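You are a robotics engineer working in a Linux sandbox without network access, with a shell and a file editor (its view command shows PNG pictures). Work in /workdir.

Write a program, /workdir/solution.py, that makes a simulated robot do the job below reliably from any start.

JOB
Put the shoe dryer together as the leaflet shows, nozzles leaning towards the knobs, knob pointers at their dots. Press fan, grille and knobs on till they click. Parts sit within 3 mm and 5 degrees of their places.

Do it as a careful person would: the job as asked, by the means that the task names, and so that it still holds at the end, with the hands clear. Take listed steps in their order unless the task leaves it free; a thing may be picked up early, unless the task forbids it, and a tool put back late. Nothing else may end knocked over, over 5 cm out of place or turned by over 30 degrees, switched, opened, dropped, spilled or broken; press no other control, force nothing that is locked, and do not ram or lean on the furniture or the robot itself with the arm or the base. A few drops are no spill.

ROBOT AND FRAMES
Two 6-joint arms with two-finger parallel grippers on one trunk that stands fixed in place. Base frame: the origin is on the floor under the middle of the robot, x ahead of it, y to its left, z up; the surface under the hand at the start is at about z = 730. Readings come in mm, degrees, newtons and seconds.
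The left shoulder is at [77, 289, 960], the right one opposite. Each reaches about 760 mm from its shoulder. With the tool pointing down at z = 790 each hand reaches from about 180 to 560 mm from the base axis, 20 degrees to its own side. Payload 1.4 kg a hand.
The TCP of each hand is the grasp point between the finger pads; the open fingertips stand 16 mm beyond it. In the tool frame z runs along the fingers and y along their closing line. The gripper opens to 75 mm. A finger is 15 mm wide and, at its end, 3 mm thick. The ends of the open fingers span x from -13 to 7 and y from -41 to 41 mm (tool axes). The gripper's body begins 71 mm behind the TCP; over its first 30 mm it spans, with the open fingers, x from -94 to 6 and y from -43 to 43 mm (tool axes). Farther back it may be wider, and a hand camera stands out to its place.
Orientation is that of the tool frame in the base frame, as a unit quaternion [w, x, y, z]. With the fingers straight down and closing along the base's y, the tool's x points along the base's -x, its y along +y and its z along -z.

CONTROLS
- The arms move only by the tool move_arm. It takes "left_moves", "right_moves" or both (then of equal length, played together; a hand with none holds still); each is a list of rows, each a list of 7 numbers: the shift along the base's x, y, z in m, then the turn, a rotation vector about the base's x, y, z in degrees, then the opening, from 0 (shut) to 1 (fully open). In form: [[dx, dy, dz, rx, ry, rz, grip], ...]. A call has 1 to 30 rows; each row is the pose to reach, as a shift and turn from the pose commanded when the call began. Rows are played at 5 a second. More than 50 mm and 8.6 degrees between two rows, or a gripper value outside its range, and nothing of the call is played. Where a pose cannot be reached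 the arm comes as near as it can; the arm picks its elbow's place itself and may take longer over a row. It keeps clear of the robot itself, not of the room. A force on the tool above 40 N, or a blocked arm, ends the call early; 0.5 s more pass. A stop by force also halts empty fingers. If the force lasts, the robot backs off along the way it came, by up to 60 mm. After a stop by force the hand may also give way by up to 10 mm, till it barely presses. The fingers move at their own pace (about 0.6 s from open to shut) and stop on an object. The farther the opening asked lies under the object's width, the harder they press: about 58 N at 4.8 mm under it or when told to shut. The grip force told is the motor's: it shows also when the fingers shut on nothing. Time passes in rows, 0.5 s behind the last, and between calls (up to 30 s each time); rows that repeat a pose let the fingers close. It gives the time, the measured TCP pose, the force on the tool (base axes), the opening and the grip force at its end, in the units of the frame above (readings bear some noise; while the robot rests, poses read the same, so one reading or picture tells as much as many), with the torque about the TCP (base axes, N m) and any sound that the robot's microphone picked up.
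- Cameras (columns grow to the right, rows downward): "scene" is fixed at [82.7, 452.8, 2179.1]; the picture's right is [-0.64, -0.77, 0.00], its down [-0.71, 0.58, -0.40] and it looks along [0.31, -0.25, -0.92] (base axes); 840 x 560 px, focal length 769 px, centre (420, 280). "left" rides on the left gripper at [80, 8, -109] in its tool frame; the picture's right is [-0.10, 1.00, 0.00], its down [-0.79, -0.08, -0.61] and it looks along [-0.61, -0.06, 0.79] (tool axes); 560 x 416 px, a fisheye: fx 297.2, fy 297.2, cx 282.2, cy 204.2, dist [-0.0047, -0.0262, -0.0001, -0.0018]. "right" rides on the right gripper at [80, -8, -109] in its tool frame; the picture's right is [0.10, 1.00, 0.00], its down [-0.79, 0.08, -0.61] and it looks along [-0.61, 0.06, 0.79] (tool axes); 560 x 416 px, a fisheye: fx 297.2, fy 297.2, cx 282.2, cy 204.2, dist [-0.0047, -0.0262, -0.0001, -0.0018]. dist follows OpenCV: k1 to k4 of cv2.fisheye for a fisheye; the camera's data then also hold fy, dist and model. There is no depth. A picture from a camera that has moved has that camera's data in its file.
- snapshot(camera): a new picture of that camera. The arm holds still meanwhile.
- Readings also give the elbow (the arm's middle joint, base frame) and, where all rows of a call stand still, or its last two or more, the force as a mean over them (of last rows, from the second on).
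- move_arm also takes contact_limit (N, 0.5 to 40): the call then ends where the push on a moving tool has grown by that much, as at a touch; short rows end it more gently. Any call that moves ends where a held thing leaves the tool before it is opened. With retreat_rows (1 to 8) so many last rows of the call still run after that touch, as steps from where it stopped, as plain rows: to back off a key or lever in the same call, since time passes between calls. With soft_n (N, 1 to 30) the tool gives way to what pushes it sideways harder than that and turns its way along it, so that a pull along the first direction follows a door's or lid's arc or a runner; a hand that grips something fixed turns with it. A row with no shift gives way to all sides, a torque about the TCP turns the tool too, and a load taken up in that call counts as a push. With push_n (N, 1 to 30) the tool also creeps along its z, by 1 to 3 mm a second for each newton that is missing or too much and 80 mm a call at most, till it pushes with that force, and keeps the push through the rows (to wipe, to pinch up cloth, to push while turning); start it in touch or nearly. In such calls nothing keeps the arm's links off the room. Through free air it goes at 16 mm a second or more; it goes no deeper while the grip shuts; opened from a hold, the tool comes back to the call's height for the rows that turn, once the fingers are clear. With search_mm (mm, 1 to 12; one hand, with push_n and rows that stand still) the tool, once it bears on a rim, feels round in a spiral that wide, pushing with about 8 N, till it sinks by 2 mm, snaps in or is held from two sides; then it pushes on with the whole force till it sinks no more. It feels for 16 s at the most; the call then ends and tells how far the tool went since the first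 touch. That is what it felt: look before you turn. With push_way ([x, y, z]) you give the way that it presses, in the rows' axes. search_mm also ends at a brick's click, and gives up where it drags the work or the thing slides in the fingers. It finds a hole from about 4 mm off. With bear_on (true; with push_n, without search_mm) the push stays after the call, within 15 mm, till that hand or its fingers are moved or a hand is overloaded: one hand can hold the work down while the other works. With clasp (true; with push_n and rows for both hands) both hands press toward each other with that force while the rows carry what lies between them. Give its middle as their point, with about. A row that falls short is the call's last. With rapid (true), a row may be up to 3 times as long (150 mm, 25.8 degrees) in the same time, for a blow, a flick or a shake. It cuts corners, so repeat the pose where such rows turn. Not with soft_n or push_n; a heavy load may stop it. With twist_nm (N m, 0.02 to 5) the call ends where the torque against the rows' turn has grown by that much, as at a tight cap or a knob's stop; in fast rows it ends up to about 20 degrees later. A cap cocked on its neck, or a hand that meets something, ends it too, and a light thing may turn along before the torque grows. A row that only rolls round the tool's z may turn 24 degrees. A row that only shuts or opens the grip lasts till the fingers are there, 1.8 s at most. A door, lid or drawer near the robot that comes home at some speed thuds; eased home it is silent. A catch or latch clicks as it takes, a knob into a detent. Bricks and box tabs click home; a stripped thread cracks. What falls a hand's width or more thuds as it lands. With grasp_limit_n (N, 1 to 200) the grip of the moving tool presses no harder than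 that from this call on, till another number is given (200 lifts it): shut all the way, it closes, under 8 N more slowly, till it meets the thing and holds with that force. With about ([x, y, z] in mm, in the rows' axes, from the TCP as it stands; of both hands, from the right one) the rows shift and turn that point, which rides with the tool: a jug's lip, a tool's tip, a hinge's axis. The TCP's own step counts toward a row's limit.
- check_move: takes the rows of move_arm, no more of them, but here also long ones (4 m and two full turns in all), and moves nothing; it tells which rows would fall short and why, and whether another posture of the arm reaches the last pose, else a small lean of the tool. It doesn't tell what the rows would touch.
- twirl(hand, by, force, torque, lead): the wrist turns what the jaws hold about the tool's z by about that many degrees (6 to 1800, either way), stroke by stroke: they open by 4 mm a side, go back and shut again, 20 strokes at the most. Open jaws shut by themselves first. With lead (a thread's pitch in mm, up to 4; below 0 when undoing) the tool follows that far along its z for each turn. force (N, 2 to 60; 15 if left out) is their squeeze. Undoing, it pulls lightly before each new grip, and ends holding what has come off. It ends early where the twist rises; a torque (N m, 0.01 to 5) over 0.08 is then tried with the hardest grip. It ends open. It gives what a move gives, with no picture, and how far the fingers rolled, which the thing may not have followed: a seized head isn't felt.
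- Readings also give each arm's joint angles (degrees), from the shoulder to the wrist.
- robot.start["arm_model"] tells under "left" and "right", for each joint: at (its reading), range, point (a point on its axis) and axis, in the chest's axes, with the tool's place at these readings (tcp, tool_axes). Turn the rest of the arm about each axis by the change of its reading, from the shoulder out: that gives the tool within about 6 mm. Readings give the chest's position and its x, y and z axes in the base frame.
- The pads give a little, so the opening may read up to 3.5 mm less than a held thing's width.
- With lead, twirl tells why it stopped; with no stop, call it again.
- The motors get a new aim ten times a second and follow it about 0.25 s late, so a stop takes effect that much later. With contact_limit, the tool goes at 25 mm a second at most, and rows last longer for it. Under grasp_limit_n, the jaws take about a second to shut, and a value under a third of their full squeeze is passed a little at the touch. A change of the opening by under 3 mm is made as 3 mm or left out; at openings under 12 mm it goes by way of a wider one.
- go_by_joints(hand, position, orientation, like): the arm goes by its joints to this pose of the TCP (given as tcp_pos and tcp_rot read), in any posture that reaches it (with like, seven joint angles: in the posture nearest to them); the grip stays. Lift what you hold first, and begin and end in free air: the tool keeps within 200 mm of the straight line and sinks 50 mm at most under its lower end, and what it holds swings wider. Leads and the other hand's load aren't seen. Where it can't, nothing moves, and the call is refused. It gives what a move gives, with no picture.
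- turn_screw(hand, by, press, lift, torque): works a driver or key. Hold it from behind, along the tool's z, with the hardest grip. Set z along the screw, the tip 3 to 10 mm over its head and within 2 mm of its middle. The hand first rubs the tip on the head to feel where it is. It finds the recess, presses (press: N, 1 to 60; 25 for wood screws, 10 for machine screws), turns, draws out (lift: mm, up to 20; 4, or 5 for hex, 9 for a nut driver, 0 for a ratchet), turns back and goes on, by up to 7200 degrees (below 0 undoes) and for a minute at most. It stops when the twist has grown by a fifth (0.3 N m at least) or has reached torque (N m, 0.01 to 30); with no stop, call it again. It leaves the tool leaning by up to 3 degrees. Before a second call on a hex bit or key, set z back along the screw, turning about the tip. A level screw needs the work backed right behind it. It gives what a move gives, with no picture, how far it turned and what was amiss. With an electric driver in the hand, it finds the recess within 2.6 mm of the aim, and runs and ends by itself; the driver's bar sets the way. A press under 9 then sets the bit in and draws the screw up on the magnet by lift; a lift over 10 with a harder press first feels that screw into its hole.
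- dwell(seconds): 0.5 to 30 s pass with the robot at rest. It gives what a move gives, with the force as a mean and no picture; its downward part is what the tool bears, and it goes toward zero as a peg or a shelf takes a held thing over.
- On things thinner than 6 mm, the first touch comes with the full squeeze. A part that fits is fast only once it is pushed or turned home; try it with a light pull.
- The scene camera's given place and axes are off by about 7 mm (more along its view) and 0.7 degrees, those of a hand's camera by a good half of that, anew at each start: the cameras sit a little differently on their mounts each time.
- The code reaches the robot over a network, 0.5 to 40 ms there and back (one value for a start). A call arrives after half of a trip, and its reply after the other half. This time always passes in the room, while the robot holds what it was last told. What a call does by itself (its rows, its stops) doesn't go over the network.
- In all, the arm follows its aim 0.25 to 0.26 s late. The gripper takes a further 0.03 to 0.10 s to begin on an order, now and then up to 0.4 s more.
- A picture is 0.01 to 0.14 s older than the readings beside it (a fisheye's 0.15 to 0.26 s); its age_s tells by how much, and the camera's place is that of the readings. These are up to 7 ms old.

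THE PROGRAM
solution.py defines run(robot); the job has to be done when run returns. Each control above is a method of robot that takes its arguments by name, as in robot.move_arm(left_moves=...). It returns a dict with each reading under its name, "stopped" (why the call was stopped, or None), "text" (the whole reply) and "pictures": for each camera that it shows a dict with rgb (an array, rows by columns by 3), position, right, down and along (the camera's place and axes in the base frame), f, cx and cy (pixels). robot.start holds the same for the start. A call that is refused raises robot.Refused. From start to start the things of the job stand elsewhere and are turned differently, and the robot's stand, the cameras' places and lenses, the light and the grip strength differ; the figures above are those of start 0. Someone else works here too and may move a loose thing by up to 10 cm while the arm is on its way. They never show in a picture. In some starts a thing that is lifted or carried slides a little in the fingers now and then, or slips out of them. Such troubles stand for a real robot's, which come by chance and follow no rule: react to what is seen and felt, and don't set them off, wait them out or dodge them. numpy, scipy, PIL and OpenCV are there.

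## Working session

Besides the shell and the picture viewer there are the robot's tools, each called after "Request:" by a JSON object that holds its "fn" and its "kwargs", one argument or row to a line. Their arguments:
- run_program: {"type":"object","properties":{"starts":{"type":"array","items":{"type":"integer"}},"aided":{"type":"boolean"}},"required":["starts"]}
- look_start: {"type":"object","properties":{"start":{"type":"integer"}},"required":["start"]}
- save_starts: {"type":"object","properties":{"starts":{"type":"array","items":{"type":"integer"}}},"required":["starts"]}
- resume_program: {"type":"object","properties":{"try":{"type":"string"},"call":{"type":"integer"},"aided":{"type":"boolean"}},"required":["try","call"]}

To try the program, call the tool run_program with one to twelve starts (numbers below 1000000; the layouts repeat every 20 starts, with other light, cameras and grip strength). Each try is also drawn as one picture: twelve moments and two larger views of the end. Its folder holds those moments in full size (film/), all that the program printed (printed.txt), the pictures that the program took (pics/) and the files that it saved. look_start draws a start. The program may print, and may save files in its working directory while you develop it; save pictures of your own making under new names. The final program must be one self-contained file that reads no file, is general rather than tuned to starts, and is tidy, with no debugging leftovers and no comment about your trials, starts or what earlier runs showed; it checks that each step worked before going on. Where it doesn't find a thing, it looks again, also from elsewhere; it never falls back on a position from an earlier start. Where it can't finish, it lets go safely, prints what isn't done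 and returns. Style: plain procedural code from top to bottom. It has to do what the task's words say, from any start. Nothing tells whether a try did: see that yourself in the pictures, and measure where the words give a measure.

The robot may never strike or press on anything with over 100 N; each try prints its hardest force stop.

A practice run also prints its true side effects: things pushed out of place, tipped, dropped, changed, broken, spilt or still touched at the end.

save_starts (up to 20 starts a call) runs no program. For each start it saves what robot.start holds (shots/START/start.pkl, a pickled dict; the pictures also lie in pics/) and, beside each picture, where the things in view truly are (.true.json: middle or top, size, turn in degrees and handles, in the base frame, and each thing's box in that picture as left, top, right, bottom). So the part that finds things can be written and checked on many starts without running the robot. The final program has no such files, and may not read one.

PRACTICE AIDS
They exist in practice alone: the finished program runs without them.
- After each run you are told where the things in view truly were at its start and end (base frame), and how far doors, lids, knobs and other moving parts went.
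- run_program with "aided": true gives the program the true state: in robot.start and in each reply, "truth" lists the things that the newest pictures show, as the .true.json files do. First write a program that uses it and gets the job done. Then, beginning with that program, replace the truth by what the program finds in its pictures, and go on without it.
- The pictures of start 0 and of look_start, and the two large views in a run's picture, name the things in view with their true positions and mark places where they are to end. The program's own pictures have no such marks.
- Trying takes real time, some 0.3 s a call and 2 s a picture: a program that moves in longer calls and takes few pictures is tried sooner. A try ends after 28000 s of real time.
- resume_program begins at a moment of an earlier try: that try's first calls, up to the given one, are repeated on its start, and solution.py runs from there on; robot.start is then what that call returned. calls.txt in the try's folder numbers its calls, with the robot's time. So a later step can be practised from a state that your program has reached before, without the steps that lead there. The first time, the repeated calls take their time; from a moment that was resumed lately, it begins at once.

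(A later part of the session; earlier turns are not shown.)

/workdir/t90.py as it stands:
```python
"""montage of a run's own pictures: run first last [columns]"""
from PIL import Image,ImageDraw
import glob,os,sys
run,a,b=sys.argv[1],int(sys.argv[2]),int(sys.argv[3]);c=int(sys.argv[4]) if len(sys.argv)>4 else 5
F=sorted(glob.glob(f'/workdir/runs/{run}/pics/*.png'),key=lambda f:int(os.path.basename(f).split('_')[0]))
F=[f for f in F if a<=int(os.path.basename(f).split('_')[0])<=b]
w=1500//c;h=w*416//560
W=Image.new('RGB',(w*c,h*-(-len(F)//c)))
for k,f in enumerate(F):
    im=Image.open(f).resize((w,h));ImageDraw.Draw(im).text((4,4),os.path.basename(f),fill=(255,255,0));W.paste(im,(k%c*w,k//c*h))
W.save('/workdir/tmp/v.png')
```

Request:
{"fn": "run_program", "kwargs": {
  "starts": [152,128,129,160,142,130]
}}

```text
start 152: the program ran to its end; ended at 2072 s after 1127 calls; force stops 0; side effects: none; picture: runs/039_start152/film.png
truly, at the start (base frame, mm): long duct middle [559.0, 275.0, 782.0], turned 75.0 degrees; dryer nozzle middle [723.0, -249.0, 773.0], turned 86.0 degrees; long duct middle [594.0, 203.0, 769.0], turned 147.0 degrees; dryer nozzle middle [795.0, -378.0, 754.0], turned -124.0 degrees; long duct middle [720.0, -14.0, 781.0], turned -113.0 degrees; dryer nozzle middle [564.0, -248.0, 786.0], turned -1.0 degrees; long duct middle [494.0, 424.0, 748.0], turned -126.0 degrees; dryer nozzle middle [527.0, -356.0, 784.0], turned 29.0 degrees; short duct middle [735.0, 39.0, 744.0], turned -103.0 degrees; charcoal cartridge middle [494.0, 248.0, 763.0], turned -93.0 degrees; short duct middle [753.0, 167.0, 744.0], turned 47.0 degrees; charcoal cartridge middle [389.0, 208.0, 763.0], turned -70.0 degrees; dust filter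 middle [368.0, -427.0, 748.0], turned 43.0 degrees; heat knob middle [393.0, 29.0, 750.0], turned 83.0 degrees; timer knob middle [416.0, -143.0, 750.0], turned -2.0 degrees; fan wheel middle [410.0, -217.0, 753.0], turned 161.0 degrees
truly, at the end (base frame, mm): long duct middle [500.0, 39.0, 832.0], turned -90.0 degrees; dryer nozzle middle [487.0, 38.0, 909.0], turned -90.0 degrees; long duct middle [598.0, -157.0, 832.0], turned 90.0 degrees; dryer nozzle middle [585.0, -157.0, 969.0], turned -91.0 degrees; long duct middle [500.0, -157.0, 832.0], turned -90.0 degrees; dryer nozzle middle [486.0, -157.0, 909.0], turned -90.0 degrees; long duct middle [598.0, 39.0, 832.0], turned 90.0 degrees; dryer nozzle middle [586.0, 39.0, 969.0], turned -90.0 degrees; short duct middle [599.0, 39.0, 905.0], turned -90.0 degrees; charcoal cartridge middle [566.0, -117.0, 793.0], turned 90.0 degrees; short duct middle [599.0, -157.0, 905.0], turned 89.0 degrees; charcoal cartridge middle [566.0, -1.0, 793.0], turned -90.0 degrees; dust filter middle [570.0, -59.0, 796.0], turned 134.0 degrees; heat knob middle [492.0, -27.0, 808.0], turned -91.0 degrees; timer knob middle [492.0, -91.0, 808.0], turned -89.0 degrees; fan grille middle [570.0, -59.0, 808.0], turned 138.0 degrees
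The shoe dryer is put together.

start 128: the program ran to its end; ended at 1638 s after 905 calls; force stops 0; side effects: none; picture: runs/039_start128/film.png
truly, at the start (base frame, mm): long duct middle [573.0, 364.0, 754.0], turned -85.0 degrees; dryer nozzle middle [560.0, -163.0, 773.0], turned -148.0 degrees; long duct middle [552.0, 202.0, 781.0], turned 126.0 degrees; dryer nozzle middle [517.0, -279.0, 761.0], turned -87.0 degrees; long duct middle [351.0, 212.0, 792.0], turned 92.0 degrees; dryer nozzle middle [375.0, -238.0, 784.0], turned 71.0 degrees; long duct middle [287.0, 510.0, 748.0], turned 58.0 degrees; dryer nozzle middle [418.0, -319.0, 784.0], turned -89.0 degrees; short duct middle [604.0, 76.0, 744.0], turned 66.0 degrees; charcoal cartridge middle [328.0, 401.0, 763.0], turned 44.0 degrees; short duct middle [330.0, 309.0, 780.0], turned -91.0 degrees; charcoal cartridge middle [258.0, 316.0, 763.0], turned -164.0 degrees; dust filter middle [254.0, -337.0, 748.0], turned -62.0 degrees; heat knob middle [285.0, 84.0, 750.0], turned -95.0 degrees; timer knob middle [267.0, -77.0, 750.0], turned -57.0 degrees; fan wheel middle [307.0, -149.0, 753.0], turned -117.0 degrees
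truly, at the end (base frame, mm): long duct middle [448.0, -57.0, 832.0], turned -90.0 degrees; dryer nozzle middle [435.0, 139.0, 969.0], turned -90.0 degrees; long duct middle [448.0, 139.0, 832.0], turned 90.0 degrees; dryer nozzle middle [337.0, -57.0, 909.0], turned -90.0 degrees; long duct middle [350.0, 139.0, 832.0], turned 91.0 degrees; dryer nozzle middle [336.0, 139.0, 909.0], turned -89.0 degrees; long duct middle [350.0, -57.0, 832.0], turned 90.0 degrees; dryer nozzle middle [434.0, -57.0, 969.0], turned -90.0 degrees; short duct middle [447.0, -57.0, 905.0], turned 90.0 degrees; charcoal cartridge middle [416.0, -17.0, 793.0], turned -90.0 degrees; short duct middle [448.0, 139.0, 905.0], turned -90.0 degrees; charcoal cartridge middle [416.0, 99.0, 793.0], turned -89.0 degrees; dust filter middle [420.0, 42.0, 796.0], turned 2.0 degrees; heat knob middle [342.0, 73.0, 808.0], turned -89.0 degrees; timer knob middle [342.0, 9.0, 808.0], turned -91.0 degrees; fan grille middle [420.0, 41.0, 808.0], turned 153.0 degrees
The shoe dryer is put together.

start 129: the program ran to its end; ended at 1628 s after 880 calls; force stops 0; side effects: none; picture: runs/039_start129/film.png
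truly, at the start (base frame, mm): long duct middle [695.0, 509.0, 748.0], turned 56.0 degrees; dryer nozzle middle [690.0, -134.0, 741.0], turned 102.0 degrees; long duct middle [617.0, 323.0, 792.0], turned 126.0 degrees; dryer nozzle middle [578.0, -276.0, 786.0], turned 177.0 degrees; long duct middle [539.0, 283.0, 793.0], turned -84.0 degrees; dryer nozzle middle [541.0, -159.0, 784.0], turned -78.0 degrees; long duct middle [402.0, 511.0, 744.0], turned 90.0 degrees; dryer nozzle middle [455.0, -199.0, 784.0], turned -2.0 degrees; short duct middle [619.0, 177.0, 780.0], turned 117.0 degrees; charcoal cartridge middle [347.0, 418.0, 763.0], turned 153.0 degrees; short duct middle [380.0, 170.0, 780.0], turned 139.0 degrees; charcoal cartridge middle [538.0, 363.0, 763.0], turned 164.0 degrees; dust filter middle [363.0, -287.0, 748.0], turned 173.0 degrees; heat knob middle [310.0, 130.0, 750.0], turned -159.0 degrees; timer knob middle [313.0, 12.0, 750.0], turned -75.0 degrees; fan wheel middle [359.0, -88.0, 753.0], turned 75.0 degrees
truly, at the end (base frame, mm): long duct middle [450.0, -7.0, 832.0], turned 90.0 degrees; dryer nozzle middle [535.0, 188.0, 969.0], turned -89.0 degrees; long duct middle [548.0, 189.0, 832.0], turned 90.0 degrees; dryer nozzle middle [436.0, 188.0, 909.0], turned -90.0 degrees; long duct middle [450.0, 189.0, 832.0], turned -90.0 degrees; dryer nozzle middle [436.0, -7.0, 909.0], turned -90.0 degrees; long duct middle [548.0, -7.0, 832.0], turned -90.0 degrees; dryer nozzle middle [535.0, -8.0, 969.0], turned -90.0 degrees; short duct middle [548.0, -7.0, 905.0], turned -90.0 degrees; charcoal cartridge middle [516.0, 149.0, 793.0], turned -90.0 degrees; short duct middle [549.0, 189.0, 905.0], turned 91.0 degrees; charcoal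 cartridge middle [516.0, 34.0, 793.0], turned 90.0 degrees; dust filter middle [519.0, 91.0, 796.0], turned -120.0 degrees; heat knob middle [442.0, 123.0, 808.0], turned -90.0 degrees; timer knob middle [442.0, 59.0, 808.0], turned -89.0 degrees; fan grille middle [520.0, 91.0, 808.0], turned 92.0 degrees
The shoe dryer is put together.

start 160: the program ran to its end; ended at 1960 s after 1042 calls; force stops 0; side effects: none; picture: runs/039_start160/film.png
truly, at the start (base frame, mm): long duct middle [598.0, 379.0, 792.0], turned 178.0 degrees; dryer nozzle middle [701.0, -236.0, 749.0], turned -166.0 degrees; long duct middle [715.0, 108.0, 749.0], turned -178.0 degrees; dryer nozzle middle [533.0, -356.0, 784.0], turned -2.0 degrees; long duct middle [703.0, 57.0, 744.0], turned 63.0 degrees; dryer nozzle middle [451.0, -279.0, 784.0], turned -48.0 degrees; long duct middle [455.0, 334.0, 792.0], turned 98.0 degrees; dryer nozzle middle [466.0, -380.0, 784.0], turned 73.0 degrees; short duct middle [407.0, 231.0, 780.0], turned -44.0 degrees; charcoal cartridge middle [528.0, 337.0, 763.0], turned 179.0 degrees; short duct middle [311.0, 204.0, 780.0], turned -8.0 degrees; charcoal cartridge middle [633.0, 200.0, 752.0], turned -10.0 degrees; dust filter middle [353.0, -364.0, 748.0], turned 118.0 degrees; heat knob middle [340.0, 93.0, 750.0], turned -178.0 degrees; timer knob middle [332.0, -90.0, 750.0], turned 112.0 degrees; fan wheel middle [338.0, -236.0, 753.0], turned 59.0 degrees
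truly, at the end (base frame, mm): long duct middle [450.0, 89.0, 832.0], turned 90.0 degrees; dryer nozzle middle [534.0, 89.0, 969.0], turned -88.0 degrees; long duct middle [548.0, -107.0, 832.0], turned -90.0 degrees; dryer nozzle middle [436.0, -107.0, 909.0], turned -90.0 degrees; long duct middle [450.0, -107.0, 832.0], turned 90.0 degrees; dryer nozzle middle [535.0, -107.0, 969.0], turned -90.0 degrees; long duct middle [548.0, 89.0, 832.0], turned 90.0 degrees; dryer nozzle middle [436.0, 90.0, 909.0], turned -90.0 degrees; short duct middle [548.0, 89.0, 905.0], turned -88.0 degrees; charcoal cartridge middle [516.0, 49.0, 793.0], turned 89.0 degrees; short duct middle [548.0, -107.0, 905.0], turned -90.0 degrees; charcoal cartridge middle [515.0, -67.0, 793.0], turned -90.0 degrees; dust filter middle [520.0, -9.0, 796.0], turned -178.0 degrees; heat knob middle [442.0, 23.0, 808.0], turned -90.0 degrees; timer knob middle [442.0, -41.0, 808.0], turned -87.0 degrees; fan grille middle [520.0, -9.0, 808.0], turned 32.0 degrees
The shoe dryer is put together.

start 142: the program ran to its end; ended at 1960 s after 940 calls; force stops 0; side effects: none; picture: runs/039_start142/film.png
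truly, at the start (base frame, mm): long duct middle [452.0, 417.0, 744.0], turned 5.0 degrees; dryer nozzle middle [598.0, -280.0, 754.0], turned -89.0 degrees; long duct middle [574.0, 31.0, 744.0], turned 40.0 degrees; dryer nozzle middle [475.0, -399.0, 786.0], turned -90.0 degrees; long duct middle [542.0, -6.0, 781.0], turned 146.0 degrees; dryer nozzle middle [403.0, -338.0, 784.0], turned -75.0 degrees; long duct middle [280.0, 429.0, 744.0], turned 179.0 degrees; dryer nozzle middle [325.0, -378.0, 784.0], turned 175.0 degrees; short duct middle [276.0, -12.0, 780.0], turned -70.0 degrees; charcoal cartridge middle [261.0, 243.0, 763.0], turned -71.0 degrees; short duct middle [345.0, 211.0, 780.0], turned -58.0 degrees; charcoal cartridge middle [520.0, 127.0, 763.0], turned 20.0 degrees; dust filter middle [229.0, -399.0, 748.0], turned -97.0 degrees; heat knob middle [213.0, -5.0, 750.0], turned 149.0 degrees; timer knob middle [216.0, -90.0, 750.0], turned -160.0 degrees; fan wheel middle [247.0, -218.0, 753.0], turned -141.0 degrees
truly, at the end (base frame, mm): long duct middle [448.0, -157.0, 832.0], turned -90.0 degrees; dryer nozzle middle [259.0, -176.0, 765.0], turned -95.0 degrees; long duct middle [350.0, -157.0, 832.0], turned 90.0 degrees; dryer nozzle middle [435.0, 39.0, 969.0], turned -89.0 degrees; long duct middle [448.0, 39.0, 832.0], turned 90.0 degrees; dryer nozzle middle [434.0, -158.0, 969.0], turned -90.0 degrees; long duct middle [350.0, 39.0, 832.0], turned 90.0 degrees; dryer nozzle middle [337.0, 40.0, 909.0], turned -89.0 degrees; short duct middle [447.0, -157.0, 905.0], turned -90.0 degrees; charcoal cartridge middle [416.0, 0.0, 793.0], turned -90.0 degrees; short duct middle [448.0, 39.0, 905.0], turned -89.0 degrees;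 charcoal cartridge middle [416.0, -117.0, 793.0], turned -90.0 degrees; dust filter middle [421.0, -59.0, 796.0], turned 83.0 degrees; heat knob middle [342.0, -27.0, 808.0], turned -88.0 degrees; timer knob middle [342.0, -91.0, 808.0], turned -90.0 degrees; fan grille middle [420.0, -59.0, 808.0], turned -167.0 degrees
Not fitted: nozzle

start 130: the program ran to its end; ended at 2289 s after 1159 calls; force stops 0; side effects: none; picture: runs/039_start130/film.png
truly, at the start (base frame, mm): long duct middle [625.0, 399.0, 747.0], turned 94.0 degrees; dryer nozzle middle [605.0, -135.0, 773.0], turned -30.0 degrees; long duct middle [595.0, 317.0, 781.0], turned 104.0 degrees; dryer nozzle middle [503.0, -339.0, 784.0], turned 95.0 degrees; long duct middle [389.0, 215.0, 792.0], turned 157.0 degrees; dryer nozzle middle [463.0, -130.0, 752.0], turned 89.0 degrees; long duct middle [321.0, 524.0, 744.0], turned -6.0 degrees; dryer nozzle middle [409.0, -223.0, 784.0], turned 86.0 degrees; short duct middle [656.0, 219.0, 748.0], turned -160.0 degrees; charcoal cartridge middle [264.0, 354.0, 763.0], turned 93.0 degrees; short duct middle [597.0, 98.0, 769.0], turned -95.0 degrees; charcoal cartridge middle [308.0, 332.0, 763.0], turned -21.0 degrees; dust filter middle [279.0, -313.0, 748.0], turned -62.0 degrees; heat knob middle [287.0, 89.0, 750.0], turned -20.0 degrees; timer knob middle [287.0, -24.0, 750.0], turned 101.0 degrees; fan wheel middle [245.0, -111.0, 751.0], turned 19.0 degrees
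truly, at the end (base frame, mm): long duct middle [498.0, -57.0, 832.0], turned 90.0 degrees; dryer nozzle middle [484.0, -58.0, 969.0], turned -89.0 degrees; long duct middle [498.0, 139.0, 832.0], turned 90.0 degrees; dryer nozzle middle [485.0, 138.0, 969.0], turned -88.0 degrees; long duct middle [400.0, 139.0, 832.0], turned 90.0 degrees; dryer nozzle middle [386.0, -57.0, 909.0], turned -91.0 degrees; long duct middle [400.0, -57.0, 832.0], turned -90.0 degrees; dryer nozzle middle [387.0, 139.0, 909.0], turned -90.0 degrees; short duct middle [497.0, -57.0, 905.0], turned -90.0 degrees; charcoal cartridge middle [466.0, -16.0, 793.0], turned -90.0 degrees; short duct middle [498.0, 139.0, 905.0], turned -89.0 degrees; charcoal cartridge middle [465.0, 100.0, 793.0], turned -90.0 degrees; dust filter middle [469.0, 41.0, 796.0], turned 50.0 degrees; heat knob middle [392.0, 73.0, 808.0], turned -91.0 degrees; timer knob middle [392.0, 9.0, 808.0], turned -92.0 degrees; fan grille middle [470.0, 41.0, 808.0], turned -80.0 degrees
The shoe dryer is put together.
```

```bash
cd /workdir; cat runs/039_start142/printed.txt; tail -130 runs/039_start142/calls.txt | awk '{printf "%s:%s:%s ", $1,$2,substr($4,1,2)}'; echo; ls runs/039_start142/pics | grep png | sort -n | tail -50 | tr '\n' ' '
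```

```text
Not fitted: nozzle
811:1636.5:mo 812:1640.2:mo 813:1640.2:sn 814:1643.3:mo 815:1643.3:sn 816:1657.3:mo 817:1658.6:mo 818:1661.7:mo 819:1661.8:sn 820:1663.7:mo 821:1665.3:mo 822:1666.4:mo 823:1668.3:mo 824:1668.3:sn 825:1674.9:mo 826:1674.9:sn 827:1676.5:mo 828:1678.0:mo 829:1679.5:mo 830:1681.2:mo 831:1682.8:mo 832:1682.8:sn 833:1684.6:mo 834:1686.1:mo 835:1687.6:mo 836:1689.2:mo 837:1690.4:mo 838:1691.5:mo 839:1692.6:mo 840:1693.9:mo 841:1695.0:mo 842:1696.1:mo 843:1698.2:mo 844:1698.2:sn 845:1702.7:mo 846:1702.7:sn 847:1707.1:mo 848:1711.0:mo 849:1711.0:sn 850:1717.0:mo 851:1717.9:mo 852:1721.2:mo 853:1721.2:sn 854:1723.3:mo 855:1724.8:mo 856:1726.3:mo 857:1727.8:mo 858:1729.4:mo 859:1731.3:mo 860:1731.3:sn 861:1735.8:mo 862:1735.8:sn 863:1737.4:mo 864:1738.9:mo 865:1738.9:sn 866:1740.7:mo 867:1742.2:mo 868:1743.8:mo 869:1745.3:mo 870:1746.4:mo 871:1747.5:mo 872:1748.7:mo 873:1750.0:mo 874:1750.9:mo 875:1752.0:mo 876:1754.1:mo 877:1754.1:sn 878:1759.6:mo 879:1759.6:sn 880:1763.4:mo 881:1770.1:mo 882:1771.4:mo 883:1771.4:sn 884:1779.0:mo 885:1780.3:mo 886:1781.3:mo 887:1784.6:mo 888:1784.6:sn 889:1786.6:mo 890:1788.1:mo 891:1789.6:mo 892:1791.2:mo 893:1792.7:mo 894:1794.2:mo 895:1796.1:mo 896:1796.1:sn 897:1803.6:mo 898:1803.6:sn 899:1805.0:mo 900:1806.5:mo 901:1808.1:mo 902:1809.6:mo 903:1811.1:mo 904:1811.1:sn 905:1812.9:mo 906:1814.4:mo 907:1815.9:mo 908:1817.5:mo 909:1818.6:mo 910:1819.7:mo 911:1820.8:mo 912:1821.9:mo 913:1823.2:mo 914:1824.3:mo 915:1825.5:mo 916:1827.8:mo 917:1827.8:sn 918:1863.1:mo 919:1863.1:sn 920:1866.1:mo 921:1866.1:sn 922:1870.3:mo 923:1870.3:sn 924:1901.8:mo 925:1901.9:sn 926:1906.3:mo 927:1906.3:sn 928:1910.0:mo 929:1910.0:sn 930:1914.4:mo 931:1914.4:sn 932:1916.7:mo 933:1916.7:sn 934:1949.4:mo 935:1949.4:sn 936:1952.4:mo 937:1952.4:sn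 938:1956.6:mo 939:1956.6:sn 940:1960.2:mo 
817_right.png 826_right.png 828_right.png 831_right.png 835_right.png 840_right.png 844_right.png 846_right.png 848_right.png 850_right.png 852_right.png 855_left.png 858_left.png 860_left.png 862_left.png 865_right.png 867_right.png 869_right.png 872_left.png 874_left.png 878_right.png 883_right.png 885_right.png 891_right.png 904_right.png 906_right.png 909_left.png 913_right.png 920_right.png 922_right.png 925_right.png 937_right.png 939_right.png 943_left.png 949_right.png 957_right.png 959_right.png 965_right.png 978_right.png 980_right.png 982_right.png 984_right.png 987_right.png 989_right.png 991_right.png 993_right.png 995_right.png 997_right.png 999_right.png 1001_right.png 
```

View /workdir/runs/039_start142/film.png

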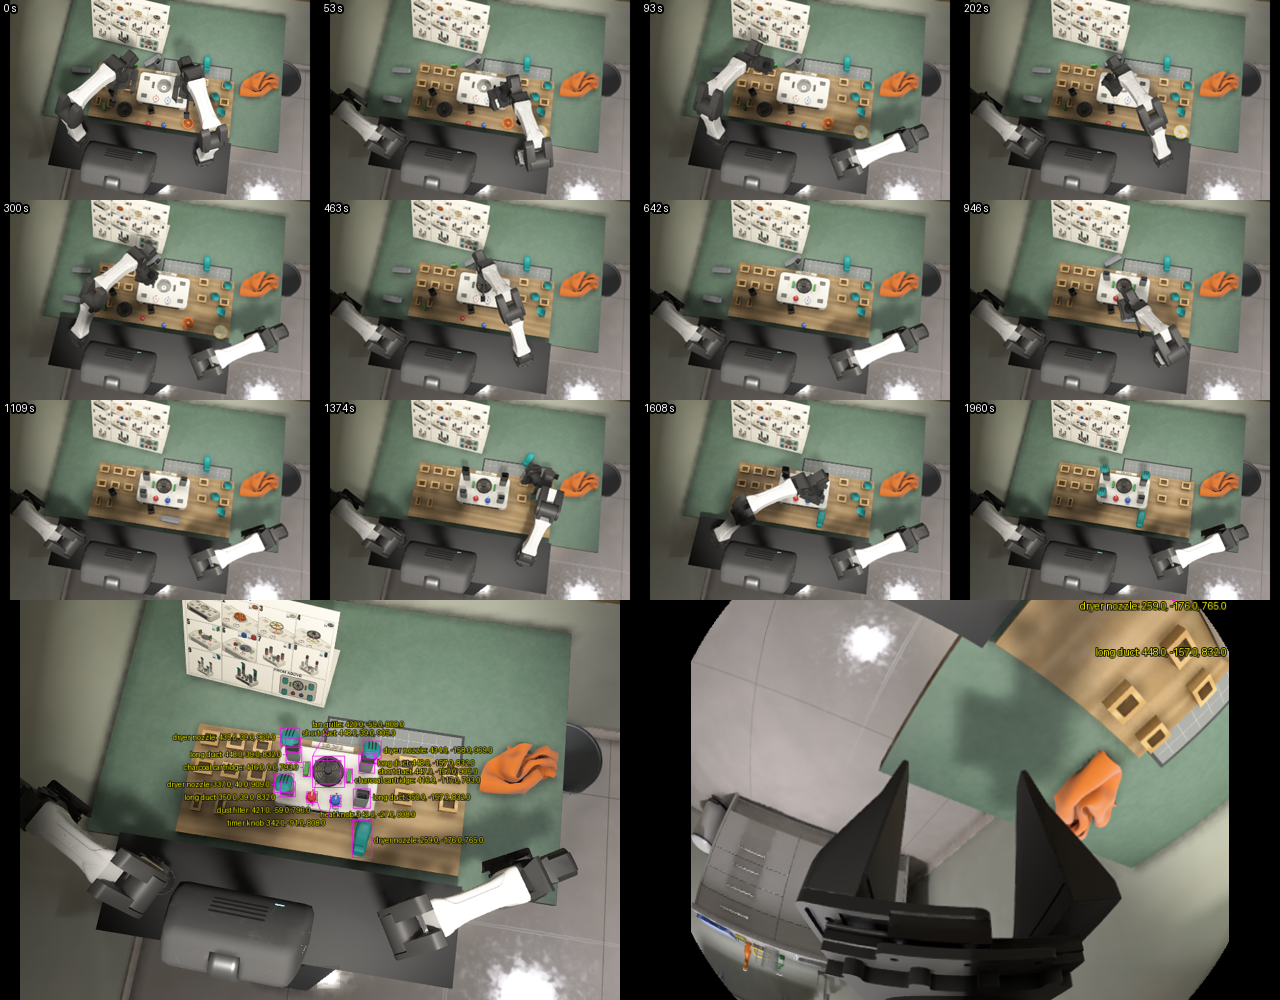

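```bash
cd /workdir && awk '$2>1330 && $2<1640' runs/039_start142/calls.txt | awk '{printf "%s:%s:%s ", $1,$2,substr($4,1,2)}'; python3 t90.py 039_start142 765 862 6
```

```text
698:1334.8:mo 699:1334.8:sn 700:1339.0:mo 701:1339.0:sn 702:1341.2:mo 703:1341.3:sn 704:1366.9:mo 705:1367.8:mo 706:1373.8:mo 707:1373.8:sn 708:1377.2:mo 709:1377.2:sn 710:1380.1:mo 711:1380.1:sn 712:1383.9:mo 713:1383.9:sn 714:1388.1:mo 715:1388.1:sn 716:1390.5:mo 717:1390.5:sn 718:1394.4:mo 719:1394.4:sn 720:1397.8:mo 721:1397.8:sn 722:1400.0:mo 723:1400.0:sn 724:1431.3:mo 725:1438.0:mo 726:1439.5:mo 727:1439.5:sn 728:1441.4:mo 729:1445.1:mo 730:1447.1:mo 731:1448.7:mo 732:1448.7:sn 733:1451.3:mo 734:1451.3:sn 735:1456.9:mo 736:1456.9:sn 737:1459.2:mo 738:1459.2:sn 739:1461.6:mo 740:1461.6:sn 741:1492.9:mo 742:1498.7:mo 743:1498.7:sn 744:1500.2:mo 745:1501.9:mo 746:1503.4:mo 747:1504.9:mo 748:1506.4:mo 749:1507.5:mo 750:1509.2:mo 751:1509.2:sn 752:1517.4:mo 753:1517.4:sn 754:1519.5:mo 755:1521.0:mo 756:1522.5:mo 757:1524.0:mo 758:1525.5:mo 759:1525.5:sn 760:1527.5:mo 761:1529.0:mo 762:1530.5:mo 763:1532.1:mo 764:1533.4:mo 765:1534.5:mo 766:1535.6:mo 767:1537.3:mo 768:1537.3:sn 769:1540.5:mo 770:1540.5:sn 771:1547.6:mo 772:1549.1:mo 773:1549.1:sn 774:1557.5:mo 775:1564.5:mo 776:1565.5:mo 777:1565.5:sn 778:1566.9:mo 779:1568.4:mo 780:1569.5:mo 781:1571.4:mo 782:1571.4:sn 783:1576.6:mo 784:1578.1:mo 785:1580.4:mo 786:1580.5:sn 787:1583.7:mo 788:1583.7:sn 789:1588.5:mo 790:1588.5:sn 791:1591.5:mo 792:1591.5:sn 793:1595.3:mo 794:1595.3:sn 795:1598.7:mo 796:1602.5:mo 797:1602.5:sn 798:1608.5:mo 799:1608.5:sn 800:1611.5:mo 801:1611.5:sn 802:1614.1:mo 803:1614.1:sn 804:1619.2:mo 805:1623.2:mo 806:1623.2:sn 807:1627.8:mo 808:1627.8:sn 809:1630.6:mo 810:1630.7:sn 811:1636.5:mo 
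```

View /workdir/tmp/v.png

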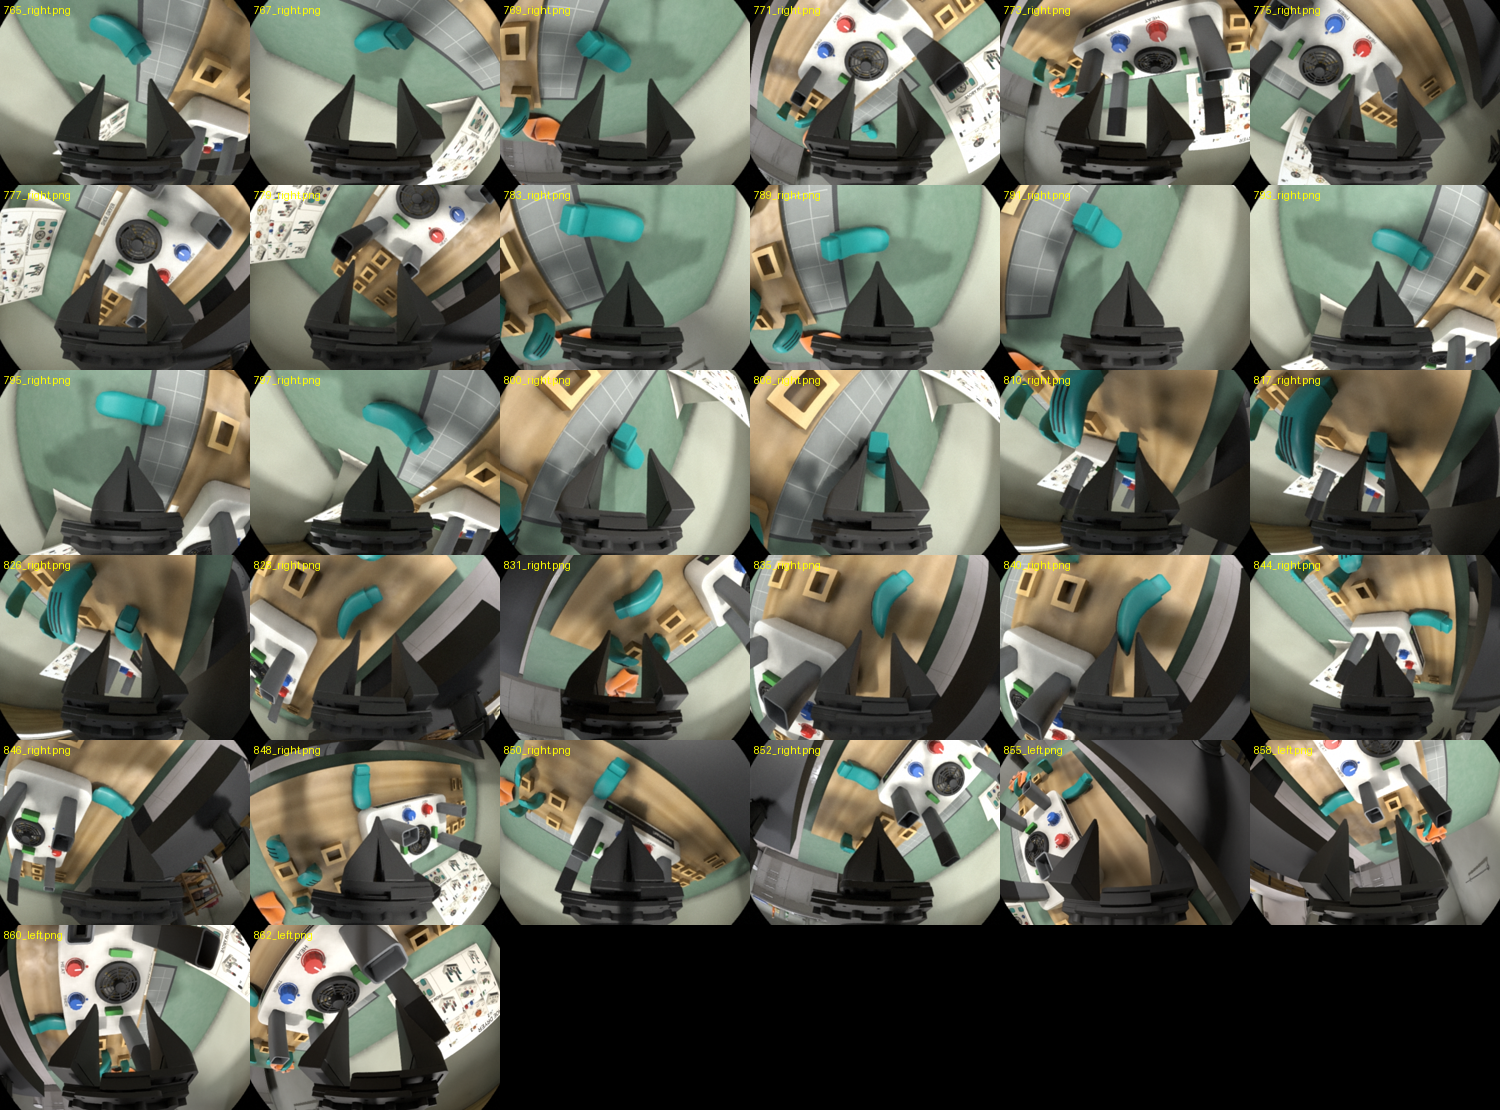

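```bash
cd /workdir && sed -n 1,92p src/m09_finding.py; grep -n "^def " src/m02_camera.py src/m07_seeing.py; grep -n "def look(" -A32 src/m0*.py | cut -d- -f3- | head -60; cat runs/039_start142/pics/848_right.json
```

```text
# ---------------------------------------------------------------- keeping track of the parts

HOLDING = np.array([0.7, 0.5, 0.7, 0.5, 0.8, 0.5])
SLIPPING = np.array([4.0, 0.5, 5.0, 0.5, 7.0, 0.5])
TWISTING = np.array([0, 0, 0, 2.5, 0, 2.5])
ROCKING = np.array([1, 0.5, 1, 5, 2, 5])
ACROSS_SIGHT = 1.8


def note(*words):  # DBG
    pass  # DBG


def screens_of(world, part):
    return FIXTURES + loose_solids(world, [part])


def middle_of(part):
    return carry(part['pose'], SHAPES[part['kind']]['middle'])


def is_over_base(part, margin=0):
    return distance_to(BASE, middle_of(part) * [1, 1, 0]) <= margin


def missing_parts(world):
    kinds = [part['kind'] for part in world['parts']]
    return {kind: COUNTS.get(kind, 1) - kinds.count(kind) for kind in SHAPES if kinds.count(kind) < COUNTS.get(kind, 1)}


def forget(world, part):
    world['parts'] = [other for other in world['parts'] if other is not part]


def views_of_area(world, region, count, earlier=()):
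    x, y = np.meshgrid(*(np.linspace(low, high, int((high - low) / 40) + 2) for low, high in region.T[:2]))
    points = np.column_stack([x.ravel(), y.ravel(), np.full(x.size, -40)])
    points[distance_to(BASE, points) < 0, Z] = 10
    return look_from(world, choose_views(world, world['arms'], points, (260, 360), count, [view['pose'] for view in earlier]))


def views_of_part(world, part, count, earlier=()):
    points = carry(part['pose'], SHAPES[part['kind']]['inside'][:14])
    points[:, Z] = np.where(distance_to(BASE, points) < 1, 2, points[:, Z])
    arms = [arm for arm in world['arms'] if arm['held'] is None]
    return look_from(world, choose_views(world, arms, points, (200, 280), count, [view['pose'] for view in earlier], [part]))


def look_closer(world, part, views=()):
    """Look at a part from more sides and put its pose right. If it doesn't show there, it is forgotten."""
    views = list(views)
    for count in (3 - min(len(views), 1), 2):
        views += views_of_part(world, part, count, views)
        kinds = [kind for kind in missing_parts(world) if kind.endswith('duct') and part['kind'].endswith('duct')]
        guesses = [(kind, part['pose']) for kind in dict.fromkeys([part['kind']] + kinds)]
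        finding = best_reading(views, guesses, screens_of(world, part), world['random']) if views else part
        note('closer', views[-1] if views else None, finding['kind'], finding['pose'], gap(part['pose'], finding['pose']), finding['quality'], len(views))  # DBG
        if finding['quality'] > BEYOND_DOUBT:
            break
    if finding['quality'] > SURE_ENOUGH:
        part.update(finding)
        return True
    forget(world, part)
    return False


def add_parts(world, views, region):
    """Add the missing parts that the views show in a region, and make sure of the doubtful ones."""
    findings = find_parts(views, missing_parts(world), region, loose_solids(world), world['random'])
    for finding in findings:
        note('found', None, finding['kind'], None, middle_of(finding), finding['pose'][Z, Z], finding['quality'])  # DBG
        if finding['quality'] > BEYOND_DOUBT and finding['kind'] in missing_parts(world):
            world['parts'].append(finding)
    doubtful = [finding for finding in findings if finding['quality'] <= BEYOND_DOUBT]
    for k, finding in enumerate(doubtful):
        if finding['kind'] in missing_parts(world):
            world['parts'].append(finding)
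            world['unseen'] += [body for other in doubtful[k + 1:] for body in moved(other['pose'], SHAPES[other['kind']]['solids'])]
            look_closer(world, finding, showing(views, middle_of(finding))[:4])
            world['unseen'] = []


def look_on_base(world):
    """Search the base's top, where a grey part is hardly darker than a shadow."""
    region = BASE[0][:3, 3] * [1, 1, 0] + np.array([[-150, -205, -8], [150, 205, 75]])
    views = views_of_area(world, region + [[80, 80, 0], [-80, -80, 0]], 7)
    for view in views:
        label_hues(view, view['arm']['tint'], world['leaflet'], True)
    add_parts(world, views, region)


def look_for_missing(world, near=None):
src/m02_camera.py:10:def project(view, points):
src/m02_camera.py:20:def sample(image, pixels):
src/m02_camera.py:29:def fill_hull(image, pixels, value=1):
src/m02_camera.py:34:def open_area(view, tool, width):
src/m02_camera.py:53:def finger_edges(width):
src/m02_camera.py:63:def edge_geometry(view, points, tangents):
src/m02_camera.py:72:def best_peak(strength, offsets, preference):
src/m02_camera.py:82:def motion_rows(points, slopes, pivot):
src/m02_camera.py:87:def robust_step(rows, offsets, scale, prior, prior_step):
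src/m02_camera.py:97:def spread(mm, degrees):
src/m07_seeing.py:13:def corners_of(body):
src/m07_seeing.py:18:def covered_by(view, solids):
src/m07_seeing.py:26:def board_colours(view):
src/m07_seeing.py:33:def label_hues(view, tint, papers, on_base=False):
src/m07_seeing.py:65:def hues_at(view, points, screens):
src/m07_seeing.py:75:def count_votes(views, points, screens):
src/m07_seeing.py:83:def support(votes, hue):
src/m07_seeing.py:90:def climb(score, poses, spreads, random, tries=120):
src/m07_seeing.py:103:def find_leaflet(views, random):
src/m07_seeing.py:127:def edge_evidence(view, shape, pose, reach, screens):
src/m07_seeing.py:161:def fit_shape(views, shape, pose, reaches, screens, prior, expected):
src/m07_seeing.py:175:def look_alikes(kind):
src/m07_seeing.py:190:def showing(views, point):
src/m07_seeing.py:197:def solids_near(solids, point, radius):
src/m07_seeing.py:201:def wrong_shade(views, shape, pose):
src/m07_seeing.py:210:def match(views, kind, pose, screens, reaches=(5, 4, 3, 2, 1.5), prior=spread(10, 15), expected=None):
src/m07_seeing.py:221:def judge(views, kind, pose, screens, reaches=(5, 4, 3, 2, 1.5)):
src/m07_seeing.py:234:def best_of(findings):
src/m07_seeing.py:238:def pointer_slant(view, pose):
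src/m07_seeing.py:253:def pointer_turn(views, kind, pose):
src/m07_seeing.py:281:def vents_are_low(views, pose):
src/m07_seeing.py:296:def read_marks(views, part, trust=1.0):
src/m07_seeing.py:307:def settled(kind, pose):
src/m07_seeing.py:318:def best_reading(views, guesses, screens, random):
src/m07_seeing.py:337:def search_field(field, corner, kind, seed, random):
src/m07_seeing.py:357:def find_parts(views, wanted, region, known, random):
src/m06_travel.py:219:def look(world, arm):
    view = take_view(world, arm)
    if arm['held'] is not None:
        arm['held']['pose'] = tool_pose(arm, arm['joints']) @ arm['in hand']
    anchor(arm, view, (4, 2.5, 1.5), robot_shelf(arm) + loose_solids(world))
    view['arm'] = arm
    arm['drift'] = view['pose'] @ inv(tool_pose(arm, view['joints']) @ arm['mount'])
    if 'tint' in arm:
        fallen = any(is_over_base(part) and abs(part['pose'][Z, Z]) < 0.7 for part in world['parts'] if part is not arm['held'])
        label_hues(view, arm['tint'], world['leaflet'], fallen)
    return view


def look_from(world, choices):
    views = []
    for arm, joints in in_short_order(choices):
        use_arm(world, arm)
        if travel(world, arm, joints):
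            views.append(look(world, arm))
    return views


def find_kit(world, arm):
    """Calibrate an arm against the base from a ring of postures above it. True if the base was found."""
    use_arm(world, arm)
    for x, y in ((0, 0), (0, 130), (0, -130), (110, 0), (-110, 0)):
        pose = shift(x - 70, y, 175) @ rot(Y, -15) @ DOWN
        if joint_room(arm, pose) > 5 and follow(world, arm, [joints_for(arm, pose)]):
            view = take_view(world, arm)
            find_base(view, world['random'])
            if anchor(arm, view, (4, 2.5, 1.5), []):
                break
    else:
{"position": [250.0, -282.7, 1031.1], "right": [0.1215, 0.8788, 0.4614], "down": [0.9105, -0.2837, 0.3007], "along": [0.3952, 0.3836, -0.8347], "f": 297.2, "cx": 282.2, "cy": 204.2, "fy": 297.2, "dist": [-0.0047, -0.0262, -0.0001, -0.0018], "model": "fisheye", "age_s": 0.181}
```

```bash
cd /workdir && cat dev.py | head -60; grep -n "NOZZLE_SECTIONS" -A8 src/m05_shapes.py | head -50; sed -n 1,50p src/m02_camera.py
```

```text
"""load src modules into one namespace for offline work"""
import glob,sys,pickle,time,json
import numpy as np
np.set_printoptions(precision=2,suppress=True,linewidth=170)
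for _f in sorted(glob.glob('/workdir/src/m*.py')):
    exec(compile(open(_f).read(),_f,'exec'))
def mont(ims,cols,out,scale=1,labels=None):
    ims=[cv2.resize(i,None,fx=scale,fy=scale,interpolation=cv2.INTER_CUBIC if scale>1 else cv2.INTER_AREA) if scale!=1 else i.copy() for i in ims]
    H=max(i.shape[0] for i in ims);W=max(i.shape[1] for i in ims)
    rows=(len(ims)+cols-1)//cols;M=np.zeros((rows*H,cols*W,3),np.uint8)
    for k,i in enumerate(ims):
        y,x=k//cols*H,k%cols*W;M[y:y+i.shape[0],x:x+i.shape[1]]=i
        if labels is not None: cv2.putText(M,str(labels[k]),(x+4,y+14),0,0.45,(0,255,255),1)
    cv2.imwrite(out,M)
def bgr(v):return np.ascontiguousarray(np.clip(v['rgb'],0,255).astype(np.uint8)[...,::-1])
SURVEYS={int(f.split('start')[1].split('/')[0]):f for f in sorted(glob.glob('/workdir/runs/008_*/log.pkl')+glob.glob('/workdir/runs/010_*/log.pkl')+glob.glob('/workdir/runs/*/survey.pkl'))}
def load(s):
    d=pickle.load(open(SURVEYS[s],'rb'))
    for v in d['views']:v['rgb']=v['rgb'].astype(np.float32);v['open']=v['open'].astype(np.float32)
    for a in d['arms']:
        set_calibration(a,a['calibration']);a['drift']=np.eye(4);a['aim']=a['joints'];a['tcp seen']=[]
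        a['sightings']=[q if len(q)==3 else (solve_joints(a['side'],links(a['side'],q[0])[-1]@q[1]),q[2],q[3]) for q in a['sightings']]
    o=np.mean([inv(a['stand'])[:3,3] for a in d['arms']],0);d['origin']=np.array([round((o[0]-399)/50)*50+399,round((o[1]+59)/50)*50-59,799.])
    T={}
    for f in glob.glob(f'/workdir/shots/{s%20}/pics/*.true.json'):
        for t in json.load(open(f))['things']:T[tuple(t['centre'])]=dict(t,c=np.array(t['centre'])-d['origin'])
    d['truth']=list(T.values());return d
HC=np.array([[90,120,140],[255,255,255],[190,170,190],[30,30,30],[200,200,0],[0,200,0],[0,255,255],[0,130,255],[0,0,230],[255,60,0]],np.uint8)
def hueim(v):return HC[v['hues']]*(v['open'][...,None]>0)
def prep(d):
    for v in d['views']:v['arm']=0 if any(np.allclose(v['joints'],q[0],atol=1) for q in d['arms'][0]['sightings']) else 1 if any(np.allclose(v['joints'],q[0],atol=1) for q in d['arms'][1]['sightings']) else int(np.argmin([norm(gap(tool_pose(a,v['joints'])@a['mount'],v['pose'])) for a in d['arms']]))
    for k,a in enumerate(d['arms']):
        c=np.median(np.vstack([board_colours(v) for v in d['views'] if v['arm']==k]),0);a['tint']=c/c[1]
    for v in d['views']:label_hues(v,d['arms'][v['arm']]['tint'],[])
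    d['leaflet']=find_leaflet(d['views'],np.random.default_rng(0))
    for v in d['views']:label_hues(v,d['arms'][v['arm']]['tint'],d['leaflet'])
    return d
TN={'fan grille':'grille','charcoal cartridge':'cartridge','dryer nozzle':'nozzle'}
def bbox_centre(kind,pose):
    P=SHAPES[kind]['edges'][:,:3];return carry(pose,(P.min(0)+P.max(0))/2)
def tilt_of(pose):return np.degrees(np.arccos(np.clip(pose[2,2],-1,1)))
def tile(v,kind,pose,size=130,screens=[]):
    sh=SHAPES[kind];P=edge_evidence(v,sh,pose,2,screens);uv=project(v,P[0]);al=project(v,carry(pose,sh['inside']))
    c=(al.max(0)+al.min(0))/2;w=int(min((al.max(0)-al.min(0)).max(),300)*.65)+5
    t=cv2.resize(cv2.getRectSubPix(bgr(v),(2*w,2*w),(float(np.clip(c[0],0,559)),float(np.clip(c[1],0,415)))),(size,size),interpolation=cv2.INTER_CUBIC)
    for u,ok in zip((uv-np.clip(c,0,[559,415]))*size/(2*w)+size/2-.5,P[3]):cv2.circle(t,(int(round(u[0])),int(round(u[1]))),0,(255,0,255) if ok else (0,255,255),-1)
    return t
def tile2(v,kind,pose,size=260,screens=[],reach=2):
    sh=SHAPES[kind];P=edge_evidence(v,sh,pose,reach,screens);uv=project(v,P[0]);al=project(v,carry(pose,sh['inside']))
    c=np.clip((al.max(0)+al.min(0))/2,0,[559,415]);w=int(min((al.max(0)-al.min(0)).max(),300)*.65)+5
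    t=cv2.resize(cv2.getRectSubPix(bgr(v),(2*w,2*w),(float(c[0]),float(c[1]))),(size,size),interpolation=cv2.INTER_CUBIC)
    if len(uv):
        n=unit((project(v,P[0]+0.05*unit(P[2]))-uv))
        for u,u2,ok in zip((uv-c)*size/(2*w)+size/2-.5,(uv+n*P[1][:,None]-c)*size/(2*w)+size/2-.5,P[3]):
            if ok:cv2.line(t,tuple(np.round(u).astype(int)),tuple(np.round(u2).astype(int)),(255,0,255),1)
            cv2.circle(t,tuple(np.round(u).astype(int)),0,(0,0,255) if ok else (0,255,255),-1)
    return t
def world_after_survey(robot,s):
    d=prep(load(s));F,leaf=pickle.load(open(f'/workdir/tmp/found{s}.pkl','rb'))
    w={'robot':robot,'arms':d['arms'],'parts':[],'unseen':[],'leaflet':leaf,'heard':[],'random':np.random.default_rng(0),'t0':time.time(),'time':0,'steps':leaflet_steps()}
7:NOZZLE_SECTIONS = [(0, 18, 0, 13.8, 17.8, 6), (0.3, 32, 8, 13.6, 17.4, 5.5), (-1.6, 45.4, 19, 13, 18.1, 6.8),
8-                   (-7.6, 58.3, 31, 11, 19.8, 8), (-18.2, 70.3, 42, 8.8, 20.6, 8.5),
9-                   (-31.6, 79.7, 49, 4.8, 18.4, 4.5), (-41.3, 85.6, 55, 1.1, 8.6, 1)]
10-
11-
12-def ring(half_x, half_y, corner, z, count=16):
13-    angles = (np.arange(count) + 0.5) * 2 * np.pi / count
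14-    out = np.stack([np.cos(angles), np.sin(angles)], 1)
15-    flat = np.sign(out) * [half_x - corner, half_y - corner] + out * corner / np.cos(np.pi / count)
--
87:    rings += [carry(shift(x, 0, z) @ rot(Y, -lean), ring(*size, 0)) for x, z, lean, *size in NOZZLE_SECTIONS]
88-    solids = [solid(0, 0, 10.8, 14.7, 0, SPIGOT, 3)]
89:    for low, high in zip(np.array(NOZZLE_SECTIONS), np.array(NOZZLE_SECTIONS)[1:]):
90-        (dx, dz), (x, z, _, half_x, half_y, corner) = (high - low)[:2], (low + high) / 2
91-        piece = solid(0, 0, half_x, half_y, -np.hypot(dx, dz) / 2, np.hypot(dx, dz) / 2, corner)
92-        solids += moved(shift(x, 0, z) @ rot(Y, np.degrees(np.arctan2(dx, dz))), [piece])
93-    return new_shape(TEAL, rings, solids)
94-
95-
96-def round_shape(hue, outline):
97-    """A turned part from its outline of (radius, z), two entries for each step."""
# ---------------------------------------------------------------- cameras

FINGER_Z = np.array([16, 0, -20, -40, -53.5, -68])
FINGER_FRONT = np.array([5.9, 6.3, 7.2, 7.4, 8.2, 5.0])
FINGER_BACK = np.array([-5.7, -19.6, -37.3, -56.4, -93, -88])
FINGER_INNER = np.array([0.1, 0.1, 1.3, 2.6, 2.0, 2.0])
FINGER_OUTER = np.array([3, 4.9, 9.6, 18.5, 23.8, 24])


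def project(view, points):
    """Pixels of kit-frame points in a fisheye picture."""
    local = (points - view['pose'][:3, 3]) @ view['pose'][:3, :3]
    off_axis = np.hypot(local[..., X], local[..., Y]) + 1e-9
    angle = np.arctan2(off_axis, local[..., Z])
    k, square = view['dist'], np.minimum(angle, 1.3) ** 2
    scale = angle * (1 + square * (k[0] + square * (k[1] + square * (k[2] + square * k[3])))) / off_axis
    return view['centre'] + view['focal'] * local[..., :2] * scale[..., None]


def sample(image, pixels):
    """Interpolated values of an image at pixels of any shape."""
    flat = pixels.reshape(-1, 2).astype(np.float32)
    width = min(max(len(flat), 1), 4096)
    grid = np.resize(flat, (-(-max(len(flat), 1) // width), width, 2))
    values = cv2.remap(image, grid, None, cv2.INTER_LINEAR)
    return values.reshape((-1,) + image.shape[2:])[:len(flat)].reshape(pixels.shape[:-1] + image.shape[2:])


def fill_hull(image, pixels, value=1):
    hull = cv2.convexHull(np.round(np.clip(pixels, -2000, 2000) * 8).astype(np.int32))
    cv2.fillConvexPoly(image, hull, value, shift=3)


def open_area(view, tool, width):
    """An image that is 1 where the picture shows the room, and 0 on the gripper and at the lens's rim."""
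    height, columns = view['rgb'].shape[:2]
    covered = np.zeros((height, columns), np.uint8)
    for side in (1, -1):
        corners = np.array([[[x[k], side * (width / 2 + y[k]), FINGER_Z[k]] for x in (FINGER_FRONT, FINGER_BACK)
                             for y in (FINGER_INNER, FINGER_OUTER)] for k in range(len(FINGER_Z))])
        for k in range(len(corners) - 1):
            fill_hull(covered, project(view, carry(tool, corners[k:k + 2].reshape(-1, 3))))
    plate = [[x, y, z] for x in (-94, -40, 8) for y in (-50, -25, 0, 25, 50) for z in (-53, -84)]
    fill_hull(covered, project(view, carry(tool, plate)))
    covered[int(0.84 * height):] = 1
    covered = cv2.dilate(covered, np.ones((9, 9), np.uint8))
    rows, cols = np.indices(covered.shape)
    covered[np.hypot(cols - view['centre'][0], rows - view['centre'][1]) > 0.98 * view['focal'][0]] = 1
    covered[:3], covered[:, :3], covered[:, -3:] = 1, 1, 1
    return (1 - covered).astype(np.float32)
```

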